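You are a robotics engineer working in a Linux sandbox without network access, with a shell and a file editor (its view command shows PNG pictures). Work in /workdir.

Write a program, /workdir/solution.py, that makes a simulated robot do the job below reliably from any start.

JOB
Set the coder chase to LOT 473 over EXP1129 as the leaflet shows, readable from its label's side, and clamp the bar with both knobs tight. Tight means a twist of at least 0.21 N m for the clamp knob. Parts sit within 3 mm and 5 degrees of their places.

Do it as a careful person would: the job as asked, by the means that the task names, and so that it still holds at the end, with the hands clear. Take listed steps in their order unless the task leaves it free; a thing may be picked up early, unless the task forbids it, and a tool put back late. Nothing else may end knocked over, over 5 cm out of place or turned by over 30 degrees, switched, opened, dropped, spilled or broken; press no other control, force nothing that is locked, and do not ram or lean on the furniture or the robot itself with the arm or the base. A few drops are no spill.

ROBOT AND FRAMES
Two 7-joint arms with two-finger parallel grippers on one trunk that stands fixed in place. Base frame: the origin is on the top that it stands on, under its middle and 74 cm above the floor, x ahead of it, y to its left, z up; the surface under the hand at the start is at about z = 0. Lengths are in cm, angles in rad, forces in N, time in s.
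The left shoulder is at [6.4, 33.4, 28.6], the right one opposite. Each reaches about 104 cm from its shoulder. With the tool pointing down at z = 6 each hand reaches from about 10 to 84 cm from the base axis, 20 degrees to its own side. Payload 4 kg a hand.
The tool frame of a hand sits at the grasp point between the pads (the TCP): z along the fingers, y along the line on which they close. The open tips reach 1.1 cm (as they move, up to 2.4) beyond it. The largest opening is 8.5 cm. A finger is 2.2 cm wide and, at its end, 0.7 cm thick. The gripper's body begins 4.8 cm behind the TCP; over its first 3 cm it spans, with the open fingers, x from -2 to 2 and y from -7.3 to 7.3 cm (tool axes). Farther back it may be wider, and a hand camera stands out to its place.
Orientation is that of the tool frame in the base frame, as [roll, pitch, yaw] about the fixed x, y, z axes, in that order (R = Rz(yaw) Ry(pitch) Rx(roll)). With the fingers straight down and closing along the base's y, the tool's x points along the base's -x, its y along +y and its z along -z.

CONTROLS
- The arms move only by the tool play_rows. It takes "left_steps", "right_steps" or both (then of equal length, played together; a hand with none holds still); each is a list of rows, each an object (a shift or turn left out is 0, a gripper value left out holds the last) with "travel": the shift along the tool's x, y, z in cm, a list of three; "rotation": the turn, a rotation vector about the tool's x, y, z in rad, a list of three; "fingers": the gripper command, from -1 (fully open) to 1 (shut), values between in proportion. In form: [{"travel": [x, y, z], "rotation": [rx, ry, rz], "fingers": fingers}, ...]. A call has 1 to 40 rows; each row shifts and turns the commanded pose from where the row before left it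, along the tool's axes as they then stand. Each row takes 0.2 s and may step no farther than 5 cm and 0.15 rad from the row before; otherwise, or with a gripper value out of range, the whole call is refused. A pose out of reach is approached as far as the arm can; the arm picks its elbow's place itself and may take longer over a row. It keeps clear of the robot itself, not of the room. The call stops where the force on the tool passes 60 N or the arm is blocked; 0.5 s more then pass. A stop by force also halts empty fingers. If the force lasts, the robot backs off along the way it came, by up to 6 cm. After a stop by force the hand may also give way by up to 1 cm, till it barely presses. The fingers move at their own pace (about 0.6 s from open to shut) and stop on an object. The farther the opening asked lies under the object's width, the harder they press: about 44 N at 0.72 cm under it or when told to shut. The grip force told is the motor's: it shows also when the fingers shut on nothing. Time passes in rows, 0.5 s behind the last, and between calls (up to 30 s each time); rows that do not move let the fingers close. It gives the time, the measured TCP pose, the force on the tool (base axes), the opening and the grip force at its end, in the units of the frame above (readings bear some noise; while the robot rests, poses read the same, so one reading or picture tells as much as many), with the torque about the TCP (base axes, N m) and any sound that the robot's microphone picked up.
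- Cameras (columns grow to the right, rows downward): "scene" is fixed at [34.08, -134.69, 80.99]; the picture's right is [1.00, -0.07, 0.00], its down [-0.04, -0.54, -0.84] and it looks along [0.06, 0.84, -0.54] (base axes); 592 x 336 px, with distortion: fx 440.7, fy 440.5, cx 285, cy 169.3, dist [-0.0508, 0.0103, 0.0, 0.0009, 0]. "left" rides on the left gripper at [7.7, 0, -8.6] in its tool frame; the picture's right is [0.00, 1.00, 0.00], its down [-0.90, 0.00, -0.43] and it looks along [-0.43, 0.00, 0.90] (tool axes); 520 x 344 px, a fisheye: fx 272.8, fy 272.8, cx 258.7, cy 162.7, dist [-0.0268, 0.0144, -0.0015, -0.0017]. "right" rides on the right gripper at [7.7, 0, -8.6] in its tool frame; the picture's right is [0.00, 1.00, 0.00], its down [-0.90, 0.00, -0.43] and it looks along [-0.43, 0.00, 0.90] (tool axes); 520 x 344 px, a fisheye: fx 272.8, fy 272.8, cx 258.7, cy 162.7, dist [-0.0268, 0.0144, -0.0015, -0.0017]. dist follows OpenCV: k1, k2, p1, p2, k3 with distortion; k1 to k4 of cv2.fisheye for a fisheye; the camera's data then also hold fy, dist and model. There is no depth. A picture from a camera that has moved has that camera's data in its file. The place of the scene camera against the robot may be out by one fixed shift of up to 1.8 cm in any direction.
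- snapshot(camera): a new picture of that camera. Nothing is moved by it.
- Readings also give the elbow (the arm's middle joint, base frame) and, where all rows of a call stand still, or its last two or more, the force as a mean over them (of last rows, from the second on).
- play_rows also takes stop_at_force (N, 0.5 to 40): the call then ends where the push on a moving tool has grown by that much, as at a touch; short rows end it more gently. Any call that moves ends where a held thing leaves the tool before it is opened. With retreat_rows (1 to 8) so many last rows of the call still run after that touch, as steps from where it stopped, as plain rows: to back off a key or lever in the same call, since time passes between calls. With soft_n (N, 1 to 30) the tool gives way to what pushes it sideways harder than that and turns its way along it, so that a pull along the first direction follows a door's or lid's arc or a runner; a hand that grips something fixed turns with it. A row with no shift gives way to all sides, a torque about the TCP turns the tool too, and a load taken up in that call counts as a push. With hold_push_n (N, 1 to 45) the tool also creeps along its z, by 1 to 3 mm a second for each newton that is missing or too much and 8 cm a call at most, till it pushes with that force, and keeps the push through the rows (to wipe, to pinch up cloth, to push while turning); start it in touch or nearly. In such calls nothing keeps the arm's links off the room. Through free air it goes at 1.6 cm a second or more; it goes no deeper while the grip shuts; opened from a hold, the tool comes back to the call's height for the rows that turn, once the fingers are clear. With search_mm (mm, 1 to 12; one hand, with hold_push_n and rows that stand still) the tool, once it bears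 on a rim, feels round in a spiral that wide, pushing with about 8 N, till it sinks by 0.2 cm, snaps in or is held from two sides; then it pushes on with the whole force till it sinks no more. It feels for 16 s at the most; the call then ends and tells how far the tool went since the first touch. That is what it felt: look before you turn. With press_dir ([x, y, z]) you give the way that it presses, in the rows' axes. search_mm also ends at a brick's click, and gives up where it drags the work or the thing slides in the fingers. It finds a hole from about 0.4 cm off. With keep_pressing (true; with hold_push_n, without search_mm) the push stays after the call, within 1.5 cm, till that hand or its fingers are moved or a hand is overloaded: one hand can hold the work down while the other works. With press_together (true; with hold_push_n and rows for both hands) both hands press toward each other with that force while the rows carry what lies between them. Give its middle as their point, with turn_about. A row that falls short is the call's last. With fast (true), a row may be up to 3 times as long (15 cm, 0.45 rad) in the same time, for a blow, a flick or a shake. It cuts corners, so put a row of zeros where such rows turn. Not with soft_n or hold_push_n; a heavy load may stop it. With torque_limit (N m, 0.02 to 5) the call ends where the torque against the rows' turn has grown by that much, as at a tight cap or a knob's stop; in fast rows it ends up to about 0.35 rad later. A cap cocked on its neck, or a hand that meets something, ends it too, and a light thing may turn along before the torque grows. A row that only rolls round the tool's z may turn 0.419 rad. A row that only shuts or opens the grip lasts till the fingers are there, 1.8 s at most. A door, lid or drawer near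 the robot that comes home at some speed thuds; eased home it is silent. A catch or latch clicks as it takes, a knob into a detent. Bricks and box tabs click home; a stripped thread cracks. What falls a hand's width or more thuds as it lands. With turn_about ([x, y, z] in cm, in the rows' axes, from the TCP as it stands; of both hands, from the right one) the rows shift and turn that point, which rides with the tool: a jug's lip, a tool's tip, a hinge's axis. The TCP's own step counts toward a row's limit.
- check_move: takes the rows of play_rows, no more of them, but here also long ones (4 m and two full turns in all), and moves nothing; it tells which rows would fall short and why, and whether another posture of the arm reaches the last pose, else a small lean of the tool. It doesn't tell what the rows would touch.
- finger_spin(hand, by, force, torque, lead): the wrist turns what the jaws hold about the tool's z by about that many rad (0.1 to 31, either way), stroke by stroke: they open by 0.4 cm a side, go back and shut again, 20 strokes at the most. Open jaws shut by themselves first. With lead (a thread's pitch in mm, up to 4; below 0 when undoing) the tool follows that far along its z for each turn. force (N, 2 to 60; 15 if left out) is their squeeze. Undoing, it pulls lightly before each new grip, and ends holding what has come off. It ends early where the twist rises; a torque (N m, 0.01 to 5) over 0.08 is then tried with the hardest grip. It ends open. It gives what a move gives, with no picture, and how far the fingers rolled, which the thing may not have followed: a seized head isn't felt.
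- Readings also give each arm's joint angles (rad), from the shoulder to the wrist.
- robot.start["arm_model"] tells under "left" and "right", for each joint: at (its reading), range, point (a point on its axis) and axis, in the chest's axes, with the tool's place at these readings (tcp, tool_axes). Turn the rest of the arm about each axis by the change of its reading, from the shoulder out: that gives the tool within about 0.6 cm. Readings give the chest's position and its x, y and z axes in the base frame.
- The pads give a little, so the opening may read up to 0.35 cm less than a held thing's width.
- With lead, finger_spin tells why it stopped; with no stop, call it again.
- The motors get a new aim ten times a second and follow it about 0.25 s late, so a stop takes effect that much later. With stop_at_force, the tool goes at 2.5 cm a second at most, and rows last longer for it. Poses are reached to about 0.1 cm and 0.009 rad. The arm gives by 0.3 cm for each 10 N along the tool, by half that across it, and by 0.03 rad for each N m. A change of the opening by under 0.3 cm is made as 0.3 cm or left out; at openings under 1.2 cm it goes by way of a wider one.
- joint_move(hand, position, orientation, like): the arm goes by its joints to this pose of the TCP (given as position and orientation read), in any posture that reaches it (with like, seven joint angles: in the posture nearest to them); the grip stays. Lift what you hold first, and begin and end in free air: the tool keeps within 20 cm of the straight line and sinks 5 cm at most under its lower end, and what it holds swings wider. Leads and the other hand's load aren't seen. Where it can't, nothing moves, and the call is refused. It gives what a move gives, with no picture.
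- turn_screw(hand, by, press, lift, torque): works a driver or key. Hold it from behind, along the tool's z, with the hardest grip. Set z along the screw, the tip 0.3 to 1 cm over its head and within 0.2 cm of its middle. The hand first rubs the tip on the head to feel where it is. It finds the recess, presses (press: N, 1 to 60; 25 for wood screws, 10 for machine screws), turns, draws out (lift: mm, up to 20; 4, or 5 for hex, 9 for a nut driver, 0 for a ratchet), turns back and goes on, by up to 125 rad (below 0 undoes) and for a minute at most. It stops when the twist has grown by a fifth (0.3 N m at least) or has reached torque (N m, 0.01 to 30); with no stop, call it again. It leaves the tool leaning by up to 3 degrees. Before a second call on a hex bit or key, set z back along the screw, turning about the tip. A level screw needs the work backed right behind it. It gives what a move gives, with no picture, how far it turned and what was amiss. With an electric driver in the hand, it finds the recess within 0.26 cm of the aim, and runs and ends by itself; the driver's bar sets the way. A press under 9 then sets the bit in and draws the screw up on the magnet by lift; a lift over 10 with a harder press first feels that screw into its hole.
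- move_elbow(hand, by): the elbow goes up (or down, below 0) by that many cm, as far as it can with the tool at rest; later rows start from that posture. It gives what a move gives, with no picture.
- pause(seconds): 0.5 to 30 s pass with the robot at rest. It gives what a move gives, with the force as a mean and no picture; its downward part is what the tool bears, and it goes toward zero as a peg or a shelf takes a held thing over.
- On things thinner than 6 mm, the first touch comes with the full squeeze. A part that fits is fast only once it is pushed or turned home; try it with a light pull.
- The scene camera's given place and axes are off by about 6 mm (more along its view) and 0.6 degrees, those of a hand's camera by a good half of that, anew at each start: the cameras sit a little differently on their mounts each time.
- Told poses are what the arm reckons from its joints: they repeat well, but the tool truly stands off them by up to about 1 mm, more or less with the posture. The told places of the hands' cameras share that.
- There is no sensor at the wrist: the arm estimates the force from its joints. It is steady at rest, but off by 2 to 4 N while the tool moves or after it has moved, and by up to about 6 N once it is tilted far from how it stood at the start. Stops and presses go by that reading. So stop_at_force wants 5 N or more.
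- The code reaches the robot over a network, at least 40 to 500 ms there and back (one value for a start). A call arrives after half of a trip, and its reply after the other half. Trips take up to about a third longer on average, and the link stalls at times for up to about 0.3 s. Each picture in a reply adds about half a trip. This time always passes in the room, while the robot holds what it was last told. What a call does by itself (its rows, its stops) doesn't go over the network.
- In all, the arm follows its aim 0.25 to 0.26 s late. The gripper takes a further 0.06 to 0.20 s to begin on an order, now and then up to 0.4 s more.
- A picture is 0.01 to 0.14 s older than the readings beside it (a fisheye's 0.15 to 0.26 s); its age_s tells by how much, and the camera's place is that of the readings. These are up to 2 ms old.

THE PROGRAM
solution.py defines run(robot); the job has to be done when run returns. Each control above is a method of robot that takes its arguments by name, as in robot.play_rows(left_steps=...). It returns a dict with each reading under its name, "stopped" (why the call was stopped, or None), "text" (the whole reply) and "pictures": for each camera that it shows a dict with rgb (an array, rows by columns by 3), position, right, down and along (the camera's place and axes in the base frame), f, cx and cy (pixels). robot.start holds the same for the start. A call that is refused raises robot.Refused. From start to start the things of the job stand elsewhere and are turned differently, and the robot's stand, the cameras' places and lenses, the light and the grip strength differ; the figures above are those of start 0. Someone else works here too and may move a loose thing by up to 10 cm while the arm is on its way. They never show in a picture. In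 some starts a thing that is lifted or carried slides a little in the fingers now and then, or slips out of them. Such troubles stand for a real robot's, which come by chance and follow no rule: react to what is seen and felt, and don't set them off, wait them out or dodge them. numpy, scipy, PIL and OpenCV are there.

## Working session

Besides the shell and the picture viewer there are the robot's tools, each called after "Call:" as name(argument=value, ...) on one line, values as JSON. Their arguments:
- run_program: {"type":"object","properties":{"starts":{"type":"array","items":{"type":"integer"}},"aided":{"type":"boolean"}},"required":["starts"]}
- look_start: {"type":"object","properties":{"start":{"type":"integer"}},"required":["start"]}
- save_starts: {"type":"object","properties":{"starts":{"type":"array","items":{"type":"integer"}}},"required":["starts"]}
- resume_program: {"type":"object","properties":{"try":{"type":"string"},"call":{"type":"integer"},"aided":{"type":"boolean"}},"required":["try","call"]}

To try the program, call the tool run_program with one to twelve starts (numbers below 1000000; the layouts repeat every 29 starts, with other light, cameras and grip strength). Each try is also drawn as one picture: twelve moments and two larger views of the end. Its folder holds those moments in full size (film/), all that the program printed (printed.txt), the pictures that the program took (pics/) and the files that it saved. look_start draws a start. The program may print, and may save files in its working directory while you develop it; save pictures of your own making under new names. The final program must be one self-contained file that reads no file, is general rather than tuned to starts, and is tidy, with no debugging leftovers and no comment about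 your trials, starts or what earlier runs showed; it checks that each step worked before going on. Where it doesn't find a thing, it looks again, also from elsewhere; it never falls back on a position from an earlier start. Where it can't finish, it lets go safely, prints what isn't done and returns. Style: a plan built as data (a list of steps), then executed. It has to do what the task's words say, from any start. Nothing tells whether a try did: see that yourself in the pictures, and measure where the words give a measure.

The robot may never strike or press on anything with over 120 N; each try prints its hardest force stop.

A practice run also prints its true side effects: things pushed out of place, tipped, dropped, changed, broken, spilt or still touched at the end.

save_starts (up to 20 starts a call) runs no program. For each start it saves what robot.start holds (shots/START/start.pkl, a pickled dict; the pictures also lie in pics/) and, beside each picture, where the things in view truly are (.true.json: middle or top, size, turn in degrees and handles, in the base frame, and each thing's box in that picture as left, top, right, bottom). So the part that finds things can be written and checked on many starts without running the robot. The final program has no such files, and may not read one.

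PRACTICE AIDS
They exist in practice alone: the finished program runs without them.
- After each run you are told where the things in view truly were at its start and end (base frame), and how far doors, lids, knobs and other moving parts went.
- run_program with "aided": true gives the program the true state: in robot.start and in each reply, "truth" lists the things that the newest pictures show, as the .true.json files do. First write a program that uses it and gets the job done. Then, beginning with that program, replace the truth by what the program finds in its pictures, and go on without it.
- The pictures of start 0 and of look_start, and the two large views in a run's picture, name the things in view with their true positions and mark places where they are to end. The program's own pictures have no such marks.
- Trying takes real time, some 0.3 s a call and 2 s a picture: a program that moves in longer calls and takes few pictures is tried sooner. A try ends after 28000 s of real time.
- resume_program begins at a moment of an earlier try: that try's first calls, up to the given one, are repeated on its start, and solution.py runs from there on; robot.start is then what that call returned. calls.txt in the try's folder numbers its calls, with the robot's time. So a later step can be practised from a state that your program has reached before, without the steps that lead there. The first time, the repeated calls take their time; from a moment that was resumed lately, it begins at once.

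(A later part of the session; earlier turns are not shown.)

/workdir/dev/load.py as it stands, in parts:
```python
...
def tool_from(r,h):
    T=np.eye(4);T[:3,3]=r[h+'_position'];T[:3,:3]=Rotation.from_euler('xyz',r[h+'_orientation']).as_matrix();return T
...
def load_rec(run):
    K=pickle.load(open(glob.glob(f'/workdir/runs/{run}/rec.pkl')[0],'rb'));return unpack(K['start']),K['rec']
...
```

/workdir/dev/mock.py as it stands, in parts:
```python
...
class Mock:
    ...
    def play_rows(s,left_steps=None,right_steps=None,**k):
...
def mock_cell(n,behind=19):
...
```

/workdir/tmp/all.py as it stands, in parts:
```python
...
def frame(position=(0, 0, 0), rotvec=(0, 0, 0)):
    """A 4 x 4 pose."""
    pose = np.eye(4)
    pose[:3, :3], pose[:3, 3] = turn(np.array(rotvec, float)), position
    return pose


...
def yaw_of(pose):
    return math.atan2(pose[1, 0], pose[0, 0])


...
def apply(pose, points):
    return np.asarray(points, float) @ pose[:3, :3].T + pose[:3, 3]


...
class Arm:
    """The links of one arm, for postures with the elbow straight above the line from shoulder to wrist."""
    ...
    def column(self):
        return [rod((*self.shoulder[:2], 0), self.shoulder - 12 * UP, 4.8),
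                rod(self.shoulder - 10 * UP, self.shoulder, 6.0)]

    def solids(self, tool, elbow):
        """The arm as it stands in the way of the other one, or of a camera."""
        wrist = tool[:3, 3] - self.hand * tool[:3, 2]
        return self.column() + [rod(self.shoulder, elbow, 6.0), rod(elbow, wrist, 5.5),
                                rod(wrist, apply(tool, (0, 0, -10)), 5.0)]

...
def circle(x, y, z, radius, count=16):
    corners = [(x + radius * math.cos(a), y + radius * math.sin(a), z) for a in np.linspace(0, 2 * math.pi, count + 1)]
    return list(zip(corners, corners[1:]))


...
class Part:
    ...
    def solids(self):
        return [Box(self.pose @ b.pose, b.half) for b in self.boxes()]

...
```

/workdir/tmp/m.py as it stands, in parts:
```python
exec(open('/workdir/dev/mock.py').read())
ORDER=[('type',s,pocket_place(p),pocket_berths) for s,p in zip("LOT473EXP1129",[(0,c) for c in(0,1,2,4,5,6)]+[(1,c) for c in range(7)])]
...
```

```bash
cd /workdir && dev/lg 013_start20 170 | tail -60; ls start0 start0/pics; ls pics | head
```

```text
entry [0.046,0.093,-0.026,-0.3,-0.124,-0.08]
chase [-0.02,0.046,-0.02,0.005,0.024,0.02] [0.685,1.0,1.0]
# 94 play_rows {'stop_at_force': 8.0} None 155.1
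feel [0.011,-0.084,-0.037,0.226,0.162,0.149] [0.5,-0.7,-1.2]
knobfit [0.252,-0.052,0,0,0,0] [0.958] [33.326,-3.501,1.9,-90.0]
# 105 play_rows {'stop_at_force': 8.0} None 166.6
feel [0.009,-0.044,-0.048,0.091,0.115,0.126] [1.1,0.2,-0.1]
gripped 2.99 40.8
knobfit [-0.061,-0.014,0,0,0,0] [0.833] [33.312,-3.44,1.9,-90.0]
held [-0.062,0.03,0.079,-0.048,-0.138,-0.026]
# 110 pause {'seconds': 1} None 171.9
   TEXT time: 171.9 | ['left_contact_force: [1.2,0.1,-0.5]','left_mean force: [1.08,0.11,-0.55]','left_moment: [-0.04,0.08,0.01]','left_gripper_width: 2.99','left_gripper
chase [0.069,0.063,0.026,0.011,-0.014,-0.084] [0.947,1.0,1.0]
# 118 play_rows {'stop_at_force': 6} stopped in row 3 ; the commanded pose now lies on the row's line,as far along as the tool got 177.6
feel [-0.064,0.034,-0.834,0.019,-0.302,-0.018] [0.7,0.8,1.1]
knob at [-0.068,0.034,0.866,0.019,-0.302,-0.018] [1.23,0.82,0.124,1.333,-0.105,0.995,0.737]
# 120 finger_spin {'hand': 'left','by': 3,'force': 25,'torque': 0.3,'lead': 1.25} None 195.6
   TEXT time: 195.6 | ['left_contact_force: [1.9,-0.1,1.0]','left_mean force: [2.01,0.19,1.37]','left_moment: [-0.05,0.02,-0.18]','left_gripper_width: 4.57','left_gripper
spun [-0.138,0.001,0.866,-0.082,0.135,51.949] [1.028,0.838,-0.25,1.332,0.216,0.998,1.419]
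# 122 finger_spin {'hand': 'left','by': 6.3,'force': 25,'torque': 0.3,'lead': 1.25} None 229.4
   TEXT time: 229.4 | ['left_contact_force: [1.2,-0.3,1.0]','left_mean force: [1.54,-0.61,1.14]','left_moment: [0,0,-0.08]','left_gripper_width: 4.54','left_gripper_force
spun [-0.158,0.006,0.956,-0.521,0.317,53.153] [0.923,0.876,-0.454,1.319,0.389,1.037,1.323]
# 124 finger_spin {'hand': 'left','by': 31,'force': 25,'torque': 0.3,'lead': 1.25} None 293.2
   TEXT time: 293.2 | ['left_contact_force: [-0.1,0.9,-0.4]','left_mean force: [-0.3,0.95,-0.09]','left_moment: [-0.17,-0.25,-0.05]','left_gripper_width: 4.57','left_grip
spun [-0.057,0,1.116,-0.449,-0.504,153.029] [0.744,1.018,-0.904,1.314,0.812,1.189,2.794]
# 126 finger_spin {'hand': 'left','by': 31,'force': 25,'torque': 0.3,'lead': 1.25} None 354.0
   TEXT time: 354.0 | ['left_contact_force: [1.5,-0.1,0.1]','left_mean force: [1.5,0.08,0.01]','left_moment: [-0.08,0.15,-0.07]','left_gripper_width: 4.46','left_gripper_
spun [-0.161,0.038,1.266,-0.487,-0.655,152.742] [0.738,1.025,-0.916,1.318,0.827,1.192,2.777]
# 128 finger_spin {'hand': 'left','by': 31,'force': 25,'torque': 0.3,'lead': 1.25} the twist at the wrist rose to the torque asked for 379.6
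   TEXT time: 379.6 | ['left_contact_force: [0.3,-0.3,0.3]','left_mean force: [0.16,-0.47,0.37]','left_moment: [-0.02,-0.2,-0.08]','left_gripper_width: 4.43','left_grippe
spun [-0.12,0.037,1.306,0.155,-0.494,29.776] [0.937,0.878,-0.445,1.326,0.407,1.028,0.895]
mount right [-0.085,0.138,0.49,0.121,-0.047,0.394] [35.661,-26.562,2.703,-0.004,-0.031,-45.233] 0.865
knobfit [0.126,-0.282,0,0,0,0] [0.958] [35.276,-47.038,1.9,0]
# 156 play_rows {'stop_at_force': 8.0} None 430.6
feel [-0.016,0.092,-0.068,0.32,0.058,0.401] [0.8,0.2,1.2]
gripped 3.1 40.7
knobfit [-0.03,-0.025,0,0,0,0] [1.0] [35.246,-47.062,1.9,0]
held [0.045,0.021,0.061,0.138,0.395,-0.432]
# 161 pause {'seconds': 1} None 435.7
   TEXT time: 435.7 | ['right_contact_force: [-1.2,-0.8,1.0]','right_mean force: [-1.13,-0.73,1.03]','right_moment: [-0.11,-0.09,-0.03]','right_gripper_width: 3.1','right
chase [-0.063,0.043,-0.003,-0.002,-0.015,-0.053] [0.877,0.875,0.375]
# 170 play_rows {'stop_at_force': 6} stopped in row 3 ; the commanded pose now lies on the row's line,as far along as the tool got 442.8
feel [0.105,0.12,-0.83,0.21,0.011,0.146] [1.8,-0.1,0.4]
knob at [0.118,0.117,0.87,0.21,0.011,0.146] [-0.241,0.503,-0.291,2.054,0.237,0.625,0.044]
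# 172 finger_spin {'hand': 'right','by': 3,'force': 25,'torque': 0.3,'lead': 1.25} None 451.9
   TEXT time: 451.9 | ['right_contact_force: [1.3,-2.3,0.6]','right_mean force: [1.36,-2.22,0.79]','right_moment: [0.2,0.22,-0.04]','right_gripper_width: 4.46','right_gri
spun [0.138,0.081,0.91,0.197,-0.152,171.861] [0.475,0.546,0.689,2.084,-0.538,0.696,-2.173]
# 174 finger_spin {'hand': 'right','by': 6.3,'force': 25,'torque': 0.3,'lead': 1.25} None 484.3
   TEXT time: 484.3 | ['right_contact_force: [-0.9,-0.3,0.8]','right_mean force: [-0.96,-0.39,0.82]','right_moment: [-0.09,-0.08,-0.03]','right_gripper_width: 4.46','righ
spun [0.104,0.133,1.04,-0.381,-1.082,172.89] [0.52,0.578,0.771,2.077,-0.607,0.74,-2.115]
# 176 finger_spin {'hand': 'right','by': 31,'force': 25,'torque': 0.3,'lead': 1.25} None 546.6
   TEXT time: 546.6 | ['right_contact_force: [0.1,1.1,1.1]','right_mean force: [-0.24,1.04,0.89]','right_moment: [-0.25,0.09,0.03]','right_gripper_width: 4.46','right_gri
spun [0.125,0.138,1.2,0.473,1.009,-116.966] [0.716,0.737,1.131,2.089,-0.88,0.923,-3.054]
# 178 finger_spin {'hand': 'right','by': 31,'force': 25,'torque': 0.3,'lead': 1.25} None 606.3
   TEXT time: 606.3 | ['right_contact_force: [-0.9,0.3,0.2]','right_mean force: [-1.19,0.29,0.2]','right_moment: [-0.05,-0.06,-0.06]','right_gripper_width: 4.43','right_g
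spun [0.121,0.157,1.45,-0.502,0.893,-116.563] [0.717,0.73,1.122,2.105,-0.892,0.894,-3.054]
# 180 finger_spin {'hand': 'right','by': 31,'force': 25,'torque': 0.3,'lead': 1.25} the twist at the wrist rose to the torque asked for 632.8
   TEXT time: 632.8 | ['right_contact_force: [0.7,0.8,-0.4]','right_mean force: [0.69,0.98,-0.33]','right_moment: [-0.26,0.24,-0.04]','right_gripper_width: 4.46','right_g
spun [0.11,0.123,1.49,1.218,-0.127,154.268] [0.485,0.562,0.716,2.101,-0.6,0.681,-1.798]
real 478 cpu 30
start0:
pics

start0/pics:
000_left.json
000_left.png
000_right.json
000_right.png
000_scene.json
000_scene.png
```

```bash
cd /workdir && cat > tmp/a.py <<'E'
exec(open('/workdir/dev/load.py').read())
st,rec=load_rec('016_start24')
for i,(k,a,r) in enumerate(rec[82:235],83):
    if k=='play_rows' and (i<100 or i>165):
        T=tool_from(r,'right')
        print(i,len(a['right_steps']),[x for x in a if 'steps' not in x],r['time'],T[:3,3],round(math.degrees(yaw_of(T))),r['right_gripper_width'],r['right_gripper_force'],r['right_contact_force'],r['right_moment'],(r['stopped'] or '')[:30])
print(rec[86][2]['text'])
st,rec=load_rec('013_start20')
for i in (119,127): print(rec[i][2]['text'][-700:])
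E
python3 tmp/a.py
```

```text
83 3 ['stop_at_force'] 136.8 [13.03 -7.25  9.74] 147 3.04 29.4 [0.8, -0.8, 2.1] [0.28, 0.27, -0.1] stopped in row 2 (right hand):
84 2 ['hold_push_n', 'search_mm', 'press_dir'] 141.0 [13.15 -7.47  8.99] 147 3.04 29.5 [1.1, -0.3, 1.6] [0.08, 0.17, -0.13] stopped in row 2 (right hand):
85 6 [] 143.0 [13.15 -7.5   9.02] -177 4.24 0.0 [1.3, -0.3, 0.1] [0.12, 0.32, -0.15] 
86 1 [] 144.5 [13.16 -7.55  9.02] -177 3.04 30.1 [1.5, -1.0, 0.4] [0.11, 0.31, -0.13] 
87 5 ['torque_limit'] 146.1 [13.23 -7.42  9.01] 110 3.04 29.8 [4.0, -1.0, -0.5] [0.23, 0.54, -0.14] 
88 6 [] 148.3 [13.05 -7.54  8.95] -177 4.24 0.1 [1.2, -1.6, -0.7] [0.32, 0.18, -0.06] 
89 1 [] 149.8 [13.05 -7.54  8.96] -177 3.04 29.7 [1.5, -1.5, -0.6] [0.26, 0.2, -0.08] 
90 5 ['torque_limit'] 151.4 [13.18 -7.4   8.93] 110 3.04 28.5 [3.8, 2.5, 1.4] [0.04, 0.33, -0.05] 
91 6 [] 153.9 [13.06 -7.63  9.  ] -177 4.2 0.1 [2.0, -0.9, -0.3] [0.14, 0.28, -0.15] 
92 1 [] 155.1 [13.06 -7.53  9.01] -177 3.04 29.5 [1.7, 1.9, -0.5] [0.16, 0.28, -0.13] 
93 5 ['torque_limit'] 156.8 [13.17 -7.36  8.97] 111 3.04 29.9 [2.5, 5.4, -0.4] [-0.02, 0.28, -0.05] 
94 6 [] 159.2 [13.11 -7.65  8.86] -177 4.24 0.0 [2.0, -0.5, -0.1] [0.1, 0.31, -0.09] 
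95 1 [] 160.2 [13.1  -7.53  8.92] -177 3.0 29.6 [0.6, 1.1, -0.1] [0.22, 0.21, -0.13] 
96 5 ['torque_limit'] 161.8 [13.23 -7.47  8.91] 111 3.0 29.8 [2.1, 3.1, -0.8] [0.2, 0.26, -0.1] 
97 6 [] 164.4 [13.12 -7.7   8.93] -177 4.2 0.1 [1.2, -1.0, 0.6] [0.19, 0.14, -0.01] 
98 1 [] 165.6 [13.07 -7.54  8.94] -178 2.96 29.4 [1.3, 1.2, 0.1] [0.3, 0.16, -0.04] 
99 5 ['torque_limit'] 167.2 [13.2  -7.38  8.92] 110 2.96 29.8 [3.6, 3.6, 0.5] [0.27, 0.44, -0.01] 
166 6 [] 291.3 [12.93 -7.75  8.35] -177 4.16 0.0 [1.5, -0.6, -2.0] [0.03, 0.19, -0.08] 
167 1 [] 292.7 [12.94 -7.85  8.35] -177 2.96 29.4 [1.1, -2.4, -1.0] [-0.11, 0.18, -0.1] 
168 5 ['torque_limit'] 294.3 [13.07 -7.66  8.33] 110 2.96 29.8 [5.5, -1.0, -0.4] [0.23, 0.2, -0.02] 
169 6 [] 296.8 [12.9  -7.56  8.26] -177 4.24 0.1 [1.4, 0.2, 1.6] [0.12, 0.31, -0.18] 
170 1 [] 298.0 [12.97 -7.85  8.25] -177 2.96 30.1 [0.5, -3.3, 3.3] [-0.14, 0.22, -0.21] 
171 5 ['torque_limit'] 300.0 [13.09 -7.69  8.2 ] 111 2.96 29.9 [7.3, -2.7, 0.9] [-0.01, 0.52, -0.03] 
172 6 [] 302.4 [12.87 -7.36  8.32] -177 4.24 0.2 [1.5, -1.3, 0.5] [0.16, 0.2, -0.05] 
173 1 [] 303.6 [12.83 -7.85  8.31] -178 2.92 30.4 [0.2, -7.8, 3.9] [-0.2, 0.31, -0.08] 
174 5 ['torque_limit'] 305.2 [13.03 -7.58  8.27] 110 2.96 29.0 [7.6, -3.3, 0.0] [-0.22, 0.27, -0.03] 
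175 6 [] 307.8 [12.94 -7.29  8.31] -177 4.28 1.0 [0.7, -2.0, 0.1] [-0.01, 0.21, -0.15] 
176 1 [] 309.0 [12.88 -7.85  8.26] -177 3.04 29.5 [0.3, -11.3, 2.7] [-0.09, 0.32, -0.21] 
177 5 ['torque_limit'] 310.6 [13.02 -7.63  8.24] 111 3.04 29.8 [5.0, -9.9, 0.7] [0.12, 0.44, -0.03] 
178 6 [] 313.0 [12.88 -7.23  8.27] -177 4.28 1.5 [-0.2, -5.1, 1.3] [0.07, 0.36, -0.21] 
179 1 [] 314.8 [12.96 -7.85  8.25] -177 2.92 29.4 [2.7, -12.5, 1.1] [-0.42, 0.41, -0.14] 
180 5 ['torque_limit'] 316.4 [13.08 -7.69  8.21] 111 2.96 29.5 [7.8, -11.0, 1.9] [-0.16, 0.45, -0.02] 
181 6 [] 318.9 [12.85 -7.22  8.31] -177 4.4 4.1 [-0.2, -8.1, 2.4] [-0.17, 0.32, -0.13] 
182 1 [] 320.6 [12.9  -7.84  8.27] -178 3.08 29.7 [1.3, -16.4, 3.6] [-0.43, 0.3, -0.14] 
183 5 ['torque_limit'] 322.2 [13.05 -7.62  8.22] 111 3.08 29.1 [5.0, -12.5, 2.5] [-0.28, 0.3, -0.13] 
184 6 [] 324.6 [12.76 -7.18  8.29] -178 4.32 4.9 [-3.3, -9.6, 0.6] [-0.09, 0.37, -0.14] 
185 1 [] 325.8 [12.79 -7.84  8.4 ] -178 2.96 29.8 [-1.5, -19.8, 9.3] [-0.48, 0.31, -0.18] 
186 5 ['torque_limit'] 327.4 [13.03 -7.5   8.36] 110 2.96 30.0 [6.2, -14.5, 7.8] [-0.31, 0.31, -0.09] 
187 6 [] 329.8 [12.86 -7.16  8.16] -177 4.36 5.9 [-2.7, -12.7, 1.0] [-0.03, 0.33, -0.22] 
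188 1 [] 331.0 [12.92 -7.83  8.23] -178 3.04 29.1 [-2.0, -21.3, 10.2] [-0.29, 0.29, -0.1] 
189 5 ['torque_limit'] 332.7 [13.04 -7.52  8.19] 111 2.96 29.9 [2.0, -16.5, 3.6] [-0.16, 0.1, -0.04] 
190 6 [] 335.3 [13.15 -7.11  8.21] -177 4.44 5.8 [0.4, -11.4, 2.5] [-0.32, 0.03, -0.12] 
191 1 [] 336.5 [13.31 -7.77  8.34] -178 2.96 29.3 [4.5, -24.0, 9.1] [-0.05, 0.2, -0.11] 
192 5 ['torque_limit'] 338.1 [13.17 -7.98  8.3 ] 110 2.96 29.7 [7.0, -23.6, 9.3] [-0.69, 0.59, -0.03] 
193 6 [] 340.7 [12.67 -7.01  8.16] -177 4.44 8.7 [-4.8, -15.7, 3.7] [-0.33, 0.16, -0.3] 
194 1 [] 341.9 [12.79 -7.16  8.23] -177 2.96 29.6 [-1.0, -20.9, 5.8] [-0.34, 0.14, -0.12] 
195 5 ['torque_limit'] 343.4 [13.04 -6.85  8.23] 110 2.96 29.6 [5.4, -14.2, 3.9] [-0.03, -0.05, -0.03] 
196 6 [] 345.9 [13.18 -6.53  8.2 ] -177 4.32 1.8 [-0.9, -3.0, -0.2] [0.01, 0.2, -0.15] 
197 1 [] 347.5 [13.29 -7.13  8.22] -177 3.04 29.2 [2.9, -13.3, 4.3] [-0.11, 0.36, -0.06] 
198 5 ['torque_limit'] 349.1 [13.21 -7.26  8.19] 111 3.04 29.5 [1.4, -12.6, 2.0] [-0.19, 0.1, 0.02] 
199 6 [] 351.5 [13.24 -6.65  8.34] -178 4.2 0.1 [2.2, -0.6, -0.3] [0.16, 0.4, -0.22] 
200 1 [] 353.0 [13.24 -7.14  8.3 ] -178 2.96 29.8 [0.8, -7.4, 3.8] [-0.13, 0.45, -0.11] 
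201 5 ['torque_limit'] 354.6 [13.19 -7.22  8.29] 110 2.96 30.0 [1.8, -7.7, 5.8] [-0.45, 0.41, -0.05] 
202 6 [] 357.0 [13.36 -6.89  8.21] -177 4.16 0.0 [1.9, -0.9, -1.1] [0.06, 0.28, -0.01] 
203 1 [] 358.5 [13.36 -7.15  8.23] -177 2.96 29.6 [1.0, -4.3, 1.4] [-0.25, 0.31, 0.01] 
204 5 ['torque_limit'] 360.1 [13.23 -7.34  8.22] 111 2.96 29.8 [0.0, -7.2, 6.2] [-0.24, 0.34, -0.09] 
205 6 [] 362.5 [13.34 -6.96  8.27] -177 4.24 0.0 [2.0, -0.4, -0.5] [0.18, 0.27, -0.11] 
206 1 [] 364.2 [13.35 -7.15  8.24] -178 2.96 29.8 [2.4, -3.9, 1.2] [0.13, 0.34, -0.18] 
207 5 ['torque_limit'] 365.8 [13.22 -7.32  8.22] 110 2.96 29.4 [-2.5, -5.7, 1.3] [0.17, 0.25, -0.11] 
208 6 [] 368.4 [13.41 -7.17  8.25] -177 4.24 0.0 [1.5, -1.4, 1.2] [0.15, 0.3, -0.1] 
209 1 [] 369.6 [13.42 -7.15  8.26] -177 2.96 29.7 [1.2, -1.7, 1.1] [0.2, 0.25, -0.1] 
210 5 ['torque_limit'] 371.2 [13.27 -7.39  8.23] 111 2.96 29.9 [-0.3, -4.6, 2.8] [-0.3, 0.52, -0.01] 
211 6 [] 373.7 [13.32 -7.29  8.19] -177 4.24 0.0 [1.4, -0.7, -0.2] [0.21, 0.31, 0.02] 
212 1 [] 374.9 [13.32 -7.13  8.22] -177 2.96 29.5 [1.3, 1.3, -0.1] [0.35, 0.27, -0.02] 
213 5 ['torque_limit'] 376.5 [13.22 -7.3   8.2 ] 111 2.96 29.4 [-3.6, 0.5, 0.2] [-0.01, 0.11, -0.02] 
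214 6 [] 379.1 [13.41 -7.47  8.32] -178 4.24 0.1 [1.5, -0.9, -0.6] [0.18, 0.22, -0.13] 
215 1 [] 380.3 [13.4  -7.14  8.36] -178 2.96 29.9 [0.8, 2.5, -1.1] [0.42, 0.14, -0.08] 
216 5 ['torque_limit'] 381.9 [13.25 -7.38  8.36] 110 2.96 29.4 [1.2, -0.3, 3.8] [0.22, 0.5, 0.02] 
217 6 [] 384.6 [13.39 -7.52  8.16] -177 4.16 0.1 [0.9, -0.1, 0.6] [0.05, 0.16, -0.08] 
218 1 [] 386.2 [13.35 -7.15  8.24] -177 2.96 29.1 [1.3, 3.0, 0.9] [0.54, 0.21, -0.13] 
219 5 ['torque_limit'] 388.0 [13.23 -7.31  8.22] 111 2.96 29.8 [-1.0, 3.2, 1.5] [0.33, 0.58, -0.06] 
220 6 [] 390.6 [13.41 -7.69  8.23] -178 4.16 0.0 [0.5, -0.8, 1.1] [0.06, 0.13, -0.05] 
221 1 [] 391.8 [13.38 -7.16  8.32] -178 2.96 29.5 [1.4, 5.5, 4.7] [0.42, 0.14, -0.04] 
222 5 ['torque_limit'] 393.4 [13.24 -7.34  8.3 ] 111 2.96 29.8 [-3.4, 5.3, 1.3] [0.13, 0.17, -0.04] 
223 1 [] 394.8 [13.23 -7.34  8.3 ] 111 4.16 0.1 [1.7, -0.2, -0.5] [0.09, 0.24, -0.08] 
225 5 [] 396.5 [13.34 -7.68 16.18] 110 4.16 0.0 [2.0, -0.8, -0.9] [0.12, 0.37, -0.05] 
227 1 [] 397.4 [13.33 -7.67 16.17] 110 4.16 0.0 [1.8, -1.0, -0.9] [0.15, 0.34, -0.05] 
229 2 [] 398.6 [13.31 -7.65 16.98] 110 4.16 0.2 [1.2, -0.8, -1.7] [0.24, 0.22, -0.13] 
231 30 [] 406.3 [23.67 -2.44 12.53] -15 4.96 0.1 [0.4, -0.6, 0.7] [0.12, 0.16, -0.05] 
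233 11 [] 409.2 [28.21 -1.61 10.94] -60 4.96 0.1 [-0.7, -2.0, 1.0] [0.35, -0.07, -0.03] 
time: 146.1
left_position: [26.87, 52.99, 45.63]
left_orientation: [-3.138, 0.0, 0.77]
left_contact_force: [0.6, 0.3, -1.1]
left_moment: [-0.01, 0.03, -0.03]
left_gripper_width: 8.53
left_gripper_force: 0.0
left_joint angles: [-0.241, -0.068, 0.478, 1.438, 0.035, 1.763, -0.045]
left_elbow: [3.4, 33.0, 70.6]
right_position: [13.23, -7.42, 9.01]
right_orientation: [3.14, 0.007, 1.927]
right_contact_force: [4.0, -1.0, -0.5]
right_moment: [0.23, 0.54, -0.14]
right_gripper_width: 3.04
right_gripper_force: 29.8
right_joint angles: [1.087, 0.342, -0.26, 2.374, 0.211, 0.45, 0.403]
right_elbow: [13.01, -20.92, 68.29]
right joints allow a turn about the tool's z of: [4.887, -4.189]
chest position: [0.01, 0.0, 28.58]
chest axes: [[1.0, 0.0, 0.0], [0.0, 1.0, 0.0], [0.0, 0.0, 1.0]]
]
left_mean force: [2.01, 0.19, 1.37]
left_moment: [-0.05, 0.02, -0.18]
left_gripper_width: 4.57
left_gripper_force: 0.1
left_joint angles: [1.028, 0.838, -0.25, 1.332, 0.216, 0.998, 1.419]
left_elbow: [22.59, 6.6, 56.89]
right_position: [27.03, -52.99, 45.58]
right_orientation: [-3.139, 0.0, -0.756]
right_contact_force: [0.1, 1.7, 0.6]
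right_mean force: [0.36, 1.62, 0.68]
right_moment: [-0.3, 0.16, -0.07]
right_gripper_width: 8.53
right_gripper_force: 0.2
right_joint angles: [-0.728, -0.045, 0.037, 1.428, 0.0, 1.759, 0.009]
right_elbow: [4.19, -32.12, 70.61]
chest position: [-0.01, -0.01, 28.57]
chest axes: [[1.0, 0.0, 0.0], [0.0, 1.0, 0.0], [0.0, 0.0, 1.0]]
fingers rolled: 3.002
strokes: 3
2, -0.08]
left_gripper_width: 4.43
left_gripper_force: 0.2
left_joint angles: [0.937, 0.878, -0.445, 1.326, 0.407, 1.028, 0.895]
left_elbow: [25.59, 7.4, 55.72]
right_position: [27.03, -52.99, 45.58]
right_orientation: [-3.139, 0.0, -0.756]
right_contact_force: [0.3, 1.3, 0.7]
right_mean force: [0.2, 1.29, 0.66]
right_moment: [-0.33, 0.17, -0.04]
right_gripper_width: 8.53
right_gripper_force: 0.1
right_joint angles: [-0.726, -0.045, 0.037, 1.428, 0.0, 1.759, 0.009]
right_elbow: [4.19, -32.12, 70.61]
chest position: [-0.01, -0.01, 28.57]
chest axes: [[1.0, 0.0, 0.0], [0.0, 1.0, 0.0], [0.0, 0.0, 1.0]]
fingers rolled: 1.658
strokes: 3
stopped: the twist at the wrist rose to the torque asked for
```

View /workdir/runs/016_start24/film/05_251s.png

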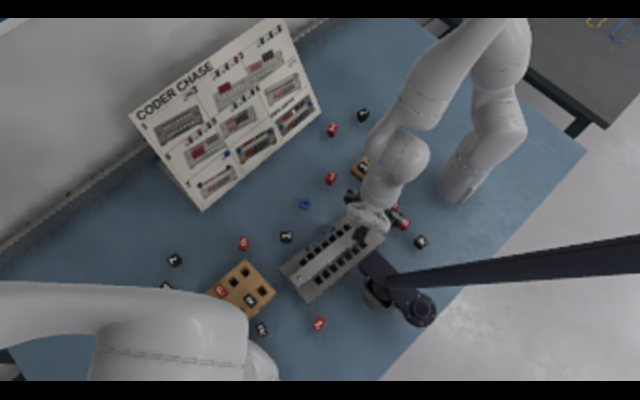

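```bash
cd /workdir && cp solution.py tmp/keep_solution.py && python3 - <<'E'
import pickle
K=pickle.load(open('runs/016_start24/rec.pkl','rb'))
print(K['rec'][83][2]['stopped'])
print(K['rec'][82][2]['stopped'])
E
cat > solution.py <<'E'
import math, numpy as np
def run(robot):
    A=2*math.pi/5
    def P(rows,**k): return robot.play_rows(right_steps=rows,**k)
    def show(t,r): print(t,r['time'],r['right_position'],round(math.degrees(r['right_orientation'][2]),1),r['right_gripper_width'],r['right_gripper_force'],r['right_contact_force'],r['right_moment'][2],(r['stopped'] or '')[:110])
    op=1-2*4.4/8.5
    r=P([{'fingers':op},{},{}]+[{'rotation':[0,0,-A/2/3]}]*3)
    y0=r['right_orientation'][2]
    for i in range(38):
        r=P([{'fingers':1}]); m0=r['right_moment'][2]
        if i>25 or i<2: show('  shut',r)
        n=5 if i<26 else 10
        r=P([{'rotation':[0,0,A/n]}]*n,torque_limit=0.25 if i<34 else 0.5)
        if i>25 or i%5==0 or r['stopped']: show(f'{i} turn',r)
        back=(y0-r['right_orientation'][2]+math.pi)%(2*math.pi)-math.pi if r['stopped'] else A
        r=P([{'fingers':op}])
        r=P([{'rotation':[0,0,-back/n],'travel':[0,0,0.025/n if i<30 else 0]}]*n)
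        if i>25 or i<2: show('  back',r)
E
```

```text
stopped in row 2 (right hand): it sank and bears again, or is held from two sides; the commanded pose is now the measured one
stopped in row 2 (right hand): the force on the tool changed by as much as was asked; the commanded pose now lies on the row's line, as far along as the tool got
```

Call:
resume_program(try="016_start24", call=84)

```text
start 24: the program ran to its end; ended at 376 s after 153 calls; force stops 0; side effects: none; picture: runs/017_start24/film.png
truly, at the start (base frame, cm): coder chase middle [13.9, 2.6, 3.4], turned 86.0 degrees; letter l type block middle [28.3, -10.7, 1.9], turned 14.0 degrees; letter o type block middle [29.8, 16.4, 1.9], turned 35.0 degrees; letter t type block middle [38.2, -21.0, 1.9], turned 21.0 degrees; four type block middle [33.3, 35.7, 1.9], turned -81.0 degrees; seven type block middle [36.0, -30.2, 1.9], turned -13.0 degrees; three type block middle [12.1, 26.1, 1.9], turned -109.0 degrees; letter e type block middle [7.7, -14.9, 1.9], turned 101.0 degrees; letter x type block middle [4.6, 16.1, 1.9], turned -165.0 degrees; letter p type block middle [12.5, -16.2, 1.9], turned -61.0 degrees; one type block middle [24.3, 7.9, 1.9], turned -45.0 degrees; one type block middle [30.0, -34.3, 1.9], turned 27.0 degrees; two type block middle [37.7, 30.6, 1.9], turned -178.0 degrees; nine type block middle [1.7, -14.4, 1.9], turned -97.0 degrees; clamp bar middle [36.8, 5.4, 0.5], turned 77.0 degrees; clamp knob middle [44.7, 24.9, 1.0], turned -149.0 degrees
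truly, at the end (base frame, cm): coder chase middle [13.9, 2.6, 3.4], turned 86.0 degrees; letter l type block middle [28.3, -10.7, 1.9], turned 14.0 degrees; letter o type block middle [29.8, 16.4, 1.9], turned 35.0 degrees; letter t type block middle [38.2, -21.0, 1.9], turned 21.0 degrees; four type block middle [33.3, 35.7, 1.9], turned -81.0 degrees; seven type block middle [36.0, -30.2, 1.9], turned -13.0 degrees; three type block middle [12.1, 26.1, 1.9], turned -109.0 degrees; letter e type block middle [7.7, -14.9, 1.9], turned 101.0 degrees; letter x type block middle [4.6, 16.1, 1.9], turned -165.0 degrees; letter p type block middle [12.5, -16.2, 1.9], turned -61.0 degrees; one type block middle [24.3, 7.9, 1.9], turned -45.0 degrees; one type block middle [30.0, -34.3, 1.9], turned 27.0 degrees; two type block middle [37.7, 30.6, 1.9], turned -178.0 degrees; nine type block middle [1.7, -14.4, 1.9], turned -97.0 degrees; clamp bar middle [13.9, 2.6, 4.7], turned 86.0 degrees; clamp knob middle [13.2, -7.6, 6.1], turned -148.0 degrees
 row 7 (right hand): the torque grew by the amount asked; the commanded pose is now the measured one
  back 333.1 [13.18, -7.46, 7.71] -177.1 4.44 0.0 [0.6, -1.8, 0.4] -0.05 
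  shut 334.8 [13.15, -7.57, 7.71] -177.1 3.08 29.9 [0.6, -3.6, 0.2] 0.08 
31 turn 335.8 [13.15, -7.57, 7.71] 179.0 3.08 29.7 [1.1, -3.1, 2.7] -0.41 stopped in row 2 (right hand): the torque grew by the amount asked; the commanded pose is now the measured one
  back 339.4 [13.13, -7.55, 7.7] -177.0 4.48 0.0 [1.6, -1.8, -1.3] -0.14 
  shut 340.9 [13.13, -7.58, 7.7] -177.0 3.08 29.8 [1.9, -0.7, -1.2] 0.02 
32 turn 341.8 [13.16, -7.58, 7.7] -178.8 3.04 28.4 [2.0, -2.7, 2.0] -0.25 stopped in row 2 (right hand): the torque grew by the amount asked; the commanded pose is now the measured one
  back 345.4 [13.15, -7.58, 7.69] -177.3 4.4 0.1 [1.8, -1.7, -0.6] -0.05 
  shut 346.6 [13.15, -7.58, 7.7] -176.7 3.0 29.7 [2.1, -1.2, -0.5] 0.07 
33 turn 347.5 [13.16, -7.58, 7.7] -177.3 3.0 29.9 [1.7, -3.0, 1.5] -0.04 stopped in row 2 (right hand): the torque grew by the amount asked; the commanded pose is now the measured one
  back 351.5 [13.16, -7.57, 7.7] -177.2 4.48 0.1 [2.2, -0.9, -0.3] -0.08 
  shut 353.0 [13.16, -7.58, 7.7] -177.1 3.0 30.1 [2.5, 0.8, -0.3] 0.01 
34 turn 354.0 [13.24, -7.55, 7.7] 178.1 2.92 29.8 [4.2, 0.2, -0.6] -0.56 stopped in row 3 (right hand): the torque grew by the amount asked; the commanded pose is now the measured one
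  back 357.7 [13.16, -7.6, 7.66] -176.8 4.44 0.0 [2.0, -0.3, -0.2] -0.09 
  shut 359.5 [13.17, -7.58, 7.68] -177.0 3.0 29.7 [1.8, 0.5, -0.2] -0.08 
35 turn 360.6 [13.11, -7.57, 7.68] 176.9 2.96 30.3 [0.6, 1.2, 0.1] -0.29 stopped in row 3 (right hand): the torque grew by the amount asked; the commanded pose is now the measured one
  back 364.2 [13.06, -7.53, 7.71] -177.2 4.44 0.1 [2.0, -1.1, -0.3] -0.14 
  shut 365.4 [13.06, -7.57, 7.71] -177.4 3.0 29.8 [1.5, -1.9, -0.3] -0.2 
36 turn 366.5 [13.1, -7.56, 7.71] 176.5 2.96 29.7 [1.9, -0.8, 0.1] -0.31 stopped in row 3 (right hand): the torque grew by the amount asked; the commanded pose is now the measured one
  back 370.1 [13.03, -7.53, 7.69] -176.4 4.44 0.0 [0.7, -0.4, -1.0] -0.06 
  shut 371.2 [13.03, -7.58, 7.69] -176.5 3.04 29.7 [1.5, -2.0, 2.3] -0.3 
37 turn 372.4 [13.04, -7.55, 7.69] 173.1 2.96 29.4 [0.3, -1.2, 0.2] 0.05 stopped in row 3 (right hand): the torque grew by the amount asked; the commanded pose is now the measured one
  back 376.2 [13.04, -7.51, 7.69] -177.5 4.44 0.0 [1.5, -1.3, 1.0] -0.13
```

```bash
cd /workdir && cut -c1-130 runs/017_start24/printed.txt | head -32; tail -3 runs/017_start24/calls.txt; ls runs/017_start24
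```

```text
  shut 144.5 [13.15, -7.52, 9.05] -177.4 3.04 29.6 [-0.7, -2.8, 3.9] -0.15 
0 turn 146.1 [13.21, -7.45, 9.0] 110.2 3.0 29.5 [4.2, -1.0, -0.8] -0.15 
  back 148.7 [13.17, -7.47, 8.95] -177.1 4.4 0.1 [1.7, -0.4, -0.3] -0.16 
  shut 150.4 [13.16, -7.54, 8.97] -177.4 3.0 29.9 [3.6, -2.2, -0.6] -0.15 
  back 155.0 [13.17, -7.49, 8.82] -177.2 4.4 0.1 [2.1, -0.2, 1.7] -0.17 
5 turn 175.8 [13.2, -7.48, 8.75] 110.4 2.96 29.5 [3.6, -0.1, 1.3] -0.08 
7 turn 187.4 [13.2, -7.51, 8.64] 134.1 2.96 30.2 [1.8, -0.5, 0.7] 0.0 stopped in row 5 (right hand): the torque grew by the amount
10 turn 204.9 [13.21, -7.51, 8.5] 110.7 3.08 29.9 [2.6, -1.1, 0.4] -0.06 
15 turn 233.0 [13.21, -7.52, 8.21] 110.4 3.08 29.8 [3.3, -0.1, 1.2] 0.04 
20 turn 261.1 [13.23, -7.51, 7.98] 110.7 3.08 29.5 [2.8, -0.8, 0.3] -0.2 
25 turn 290.5 [13.22, -7.51, 7.73] 110.4 3.08 30.0 [2.0, -1.2, 1.2] -0.16 
  shut 294.3 [13.19, -7.55, 7.73] -177.2 3.08 29.7 [1.3, -2.3, 1.2] -0.2 
26 turn 297.7 [13.22, -7.51, 7.7] 110.5 3.08 29.4 [1.2, -1.1, 0.1] -0.09 
  back 301.5 [13.18, -7.55, 7.68] -177.4 4.44 0.0 [1.4, -0.9, 1.9] -0.25 
  shut 302.8 [13.2, -7.55, 7.69] -177.4 3.08 30.0 [1.0, -1.0, 1.5] -0.22 
27 turn 306.7 [13.23, -7.51, 7.66] 110.7 3.08 29.9 [2.0, -0.2, 1.1] -0.13 
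  back 310.5 [13.17, -7.47, 7.69] -177.3 4.44 0.0 [2.2, -1.4, 0.1] -0.1 
  shut 311.5 [13.17, -7.54, 7.67] -177.4 3.08 29.6 [2.1, -3.1, 0.9] -0.07 
28 turn 314.1 [13.21, -7.5, 7.64] 110.8 3.08 29.8 [3.3, 1.4, -0.5] -0.06 
  back 317.7 [13.18, -7.49, 7.72] -177.1 4.44 0.1 [0.1, -1.4, 0.2] -0.13 
  shut 318.7 [13.19, -7.54, 7.72] -177.1 3.08 29.5 [0.5, -2.4, 1.0] -0.12 
29 turn 321.7 [13.21, -7.51, 7.69] 110.7 3.08 30.2 [1.6, -1.0, 1.0] -0.08 
  back 325.5 [13.18, -7.51, 7.68] -177.0 4.44 0.0 [0.8, -0.5, -0.5] -0.08 
  shut 327.2 [13.17, -7.54, 7.69] -177.2 3.08 29.9 [1.5, -1.9, 0.4] -0.1 
30 turn 329.3 [13.18, -7.51, 7.67] 140.2 3.08 29.8 [1.8, -0.5, 3.1] -0.1 stopped in row 7 (right hand): the torque grew by the amo
  back 333.1 [13.18, -7.46, 7.71] -177.1 4.44 0.0 [0.6, -1.8, 0.4] -0.05 
  shut 334.8 [13.15, -7.57, 7.71] -177.1 3.08 29.9 [0.6, -3.6, 0.2] 0.08 
31 turn 335.8 [13.15, -7.57, 7.71] 179.0 3.08 29.7 [1.1, -3.1, 2.7] -0.41 stopped in row 2 (right hand): the torque grew by the am
  back 339.4 [13.13, -7.55, 7.7] -177.0 4.48 0.0 [1.6, -1.8, -1.3] -0.14 
  shut 340.9 [13.13, -7.58, 7.7] -177.0 3.08 29.8 [1.9, -0.7, -1.2] 0.02 
32 turn 341.8 [13.16, -7.58, 7.7] -178.8 3.04 28.4 [2.0, -2.7, 2.0] -0.25 stopped in row 2 (right hand): the torque grew by the am
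  back 345.4 [13.15, -7.58, 7.69] -177.3 4.4 0.1 [1.8, -1.7, -0.6] -0.05 
235 372.4 s play_rows
236 373.6 s play_rows
237 376.2 s play_rows
calls.txt
film
film.png
printed.txt
solution.py
```

```bash
cd /workdir && cat > tmp/top.py <<'E'
exec(open('/workdir/dev/mock.py').read())
def top(n,S=4.2):
    m,c=mock_cell(n)
    im=np.full((int(100*S),int(140*S),3),255,np.uint8)
    P=lambda p:(int((70-p[1])*S),int((80-p[0])*S))
    def bx(b,col):
        pts=np.array([P(apply(b.pose,b.half*s)) for s in itertools.product((-1,1),repeat=3)],np.int32)
        cv2.polylines(im,[cv2.convexHull(pts)],True,col,1)
    for s in c.fixtures+c.trays+[x for h in c.hands for x in h.arm.column()]:
        if isinstance(s,Box): bx(s,(120,120,120))
        else: cv2.circle(im,P(s.a),int(s.radius*S),(0,0,0),1);cv2.line(im,P(s.a),P(s.b),(0,0,0),1)
    for p in c.parts:
        for s in p.solids(): bx(s,{'type':(0,0,200),'bar':(0,150,0),'knob':(255,0,0),'chase':(0,0,0)}[p.kind])
        if p.sign: cv2.putText(im,p.sign,P(p.pose[:3,3]+(0,-2,0)),0,.4,(0,0,200),1)
    cv2.circle(im,P(apply(c.chase.pose,(0,-4.5,0))),3,(255,0,0),-1)
    for h in c.hands: cv2.circle(im,P(h.rest[:3,3]),8,(0,150,255),2)
    cv2.putText(im,str(n),(5,25),0,.9,(0,0,0),2)
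    return im
ims=[top(int(n)) for n in sys.argv[1:]]
while len(ims)%2: ims.append(ims[0]*0)
cv2.imwrite('/workdir/tmp/a.png',np.vstack([np.hstack(ims[i:i+2]) for i in range(0,len(ims),2)]))
E
python3 tmp/top.py 5 13 14 21 18 10
```

```text
(no output)
```

View /workdir/tmp/a.png

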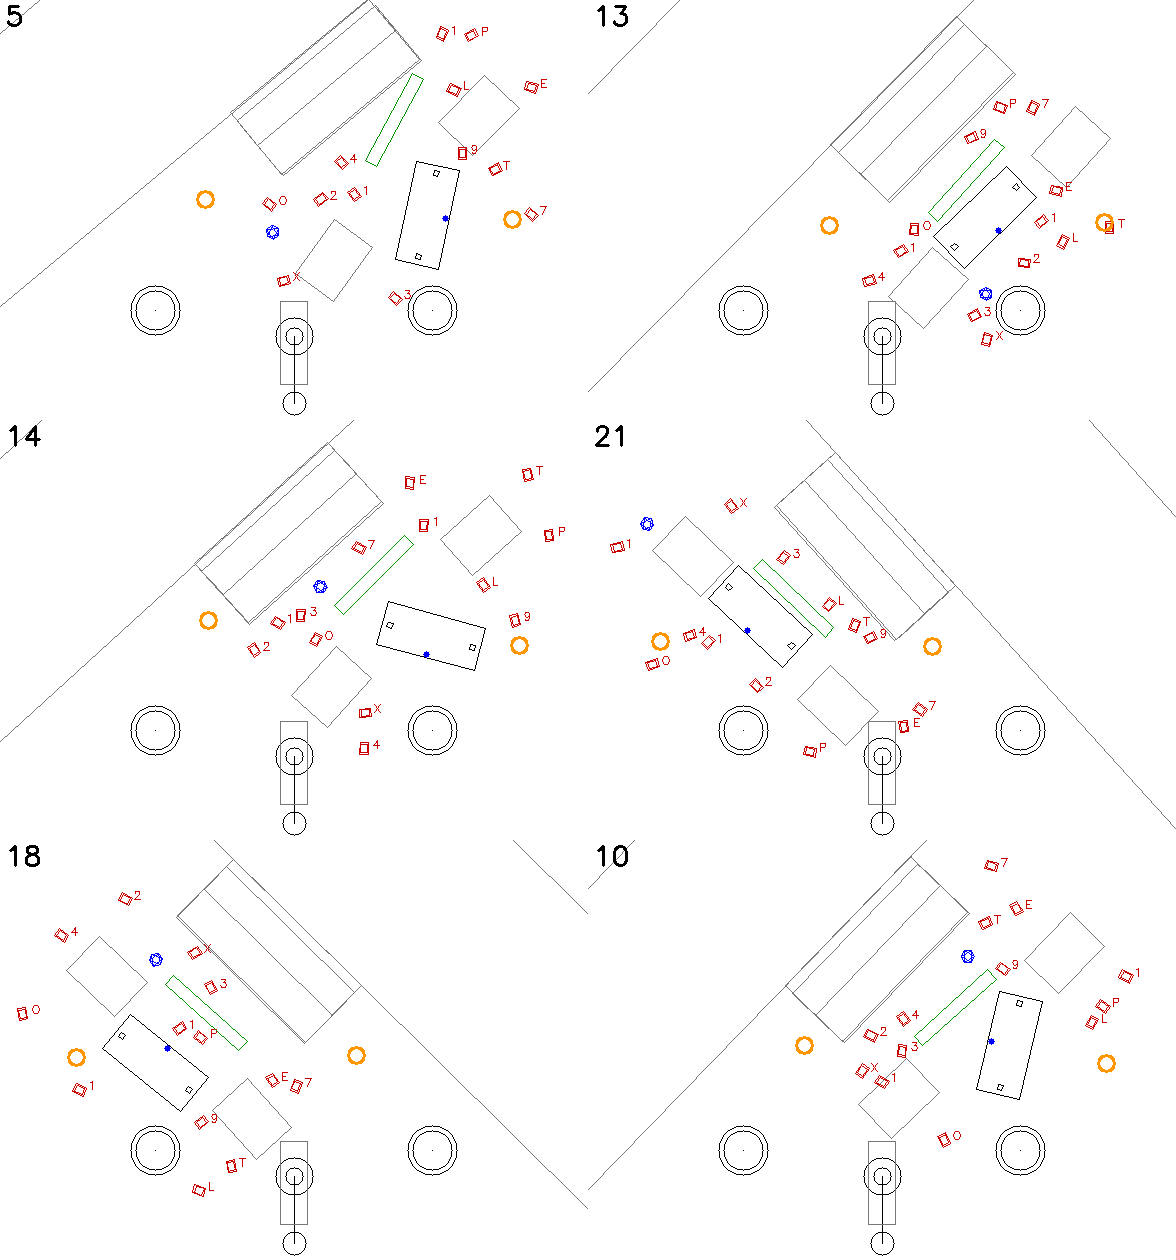

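```bash
cd /workdir && dev/lg 016_start5 220 | sed -n 18,50p; cat > tmp/a.py <<'E'
exec(open('/workdir/dev/load.py').read())
st,rec=load_rec('016_start5')
A=Arm('right',st);print(A.limits.T,A.upper,A.fore,A.hand,A.shoulder)
last=st;n=0
for i,(k,a,r) in enumerate(rec,1):
    if k=='check_move' and 'fall short' in r['text']:
        print(i,r['text'][:700]);T=tool_from(last,'left')
        for j,row in enumerate(a['left_steps']):
            T=T@frame(row.get('travel',(0,0,0)),row.get('rotation',(0,0,0)))
            if j>len(a['left_steps'])-6: print(j+1,T[:3,3],round(math.degrees(yaw_of(T))))
        print(last['right_position'],last['right_elbow'],last['right_joint angles']);n+=1
        if n==2: break
    elif k not in('check_move','snapshot'): last=r
E
python3 tmp/a.py
```

```text
chase fit [-0.029,0.033,0.01,0.007,-0.005,-0.141] [1.0,1.0,0.926]
feel [-0.013,-0.08,-0.166,-0.106,-0.385,0.001] [1.1,-0.3,2.3]
  bar met [0.216,0.99,0.656]
  fit bar  0.99
seated [-0.018,-0.043,0.123,-0.005,0.058,0.028] True
===== 15 tighten the left knob 161.7 call 91
take left the knob [0.182,-0.221,0,0,0,0] [24.662,5.196,1.9,-30.0] 0.917 5.0 [0,0,1.132,180.0,0,0]
feel [-0.055,-0.031,0.012,-0.091,-0.115,0.309] [0.8,-0.1,0.5]
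gripped 3.08 44.8
  fit knob  0.875
held [0.004,-0.054,0.008,-0.034,-0.032,0.304]
# 102 left  row 11: the arm would meet the other arm; short by 1.2 cm and 0 rad; no clear posture reaches the 
TROUBLE left hand would fall short: row 11 (row 11: the arm would meet the other arm; short by 1.2 cm and 0 rad; no clear posture reaches the last pose from here; it does with the tool turned by [-0.262,-0.017,0] rad abo
  fit knob  0.875
load [-0.027,0.005,-0.039,0.015,0.634,0]
# 109 play_rows {'stop_at_force': 6} stopped in row 8  183.5
feel [0.034,0.119,-0.276,0.065,0.086,0.304] [2.0,0,0.6]
take left the knob [0.125,-0.073,0,0,0,0] [23.102,9.897,1.9,-15.0] 0.917 5.0 [0,0,1.132,180.0,0,0]
feel [0.007,0.109,-0.018,-0.206,0.115,-0.103] [-0.2,-0.9,0.1]
gripped 3.08 44.6
  fit knob  0.917
held [-0.089,-0.03,0.014,0.114,0.166,-0.086]
# 123 left  row 12: the arm would meet the other arm; short by 0.9 cm and 0.017 rad; no clear posture reaches th
TROUBLE left hand would fall short: row 12 (row 12: the arm would meet the other arm; short by 0.9 cm and 0.017 rad; no clear posture reaches the last pose from here; it does with the tool turned by [-0.262,-0.017,0] rad
  fit knob  1.0
load [-0.027,0.005,-0.024,-0.001,0.565,0]
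# 130 play_rows {'stop_at_force': 6} stopped in row 8  203.7
feel [0.083,0.068,-0.296,-0.264,0.3,-0.027] [1.7,-0.4,2.1]
take left the knob [0.195,-0.023,0,0,0,0] [23.157,9.882,1.9,-30.0] 1.0 5.0 [0,0,1.132,180.0,0,0]
feel [-0.064,-0.018,0.002,0.091,0.057,0.023] [0.8,-0.6,0.8]
gripped 3.08 45.2
  fit knob  0.792
held [-0.072,-0.041,0.019,-0.052,-0.243,0.038]
[[-3.05 -2.2  -3.05  0.03 -3.05 -2.04 -3.05]
 [ 3.05  2.2   3.05  2.53  3.05  2.04  3.05]] 42.07733081762965 31.440232372940493 30.950053604509847 [  5.99 -33.01  28.55]
102 left hand would fall short: row 11 (row 11: the arm would meet the other arm; short by 1.2 cm and 0.0 rad; no clear posture reaches the last pose from here; it does with the tool turned by [-0.262, -0.017, 0.0] rad about the base axes)
8 [ 22.51 -21.04  15.54] -40
9 [ 21.24 -24.4   16.1 ] -41
10 [ 19.74 -27.74  16.66] -42
11 [ 18.9  -29.39  16.94] -43
12 [ 18.9  -29.39  16.94] -43
[27.89, -52.1, 45.6] [9.41, -27.61, 70.21] [1.258, 0.136, 2.227, 1.447, -0.113, 1.778, 0.23]
123 left hand would fall short: row 12 (row 12: the arm would meet the other arm; short by 0.9 cm and 0.017 rad; no clear posture reaches the last pose from here; it does with the tool turned by [-0.262, -0.017, 0.0] rad about the base axes)
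9 [ 22.89 -19.32  15.46] -36
10 [ 21.79 -22.7   15.95] -38
11 [ 20.45 -26.06  16.45] -40
12 [ 18.9  -29.39  16.94] -43
13 [ 18.9  -29.39  16.94] -43
[27.89, -52.1, 45.6] [9.41, -27.61, 70.21] [1.258, 0.136, 2.225, 1.447, -0.113, 1.778, 0.23]
```

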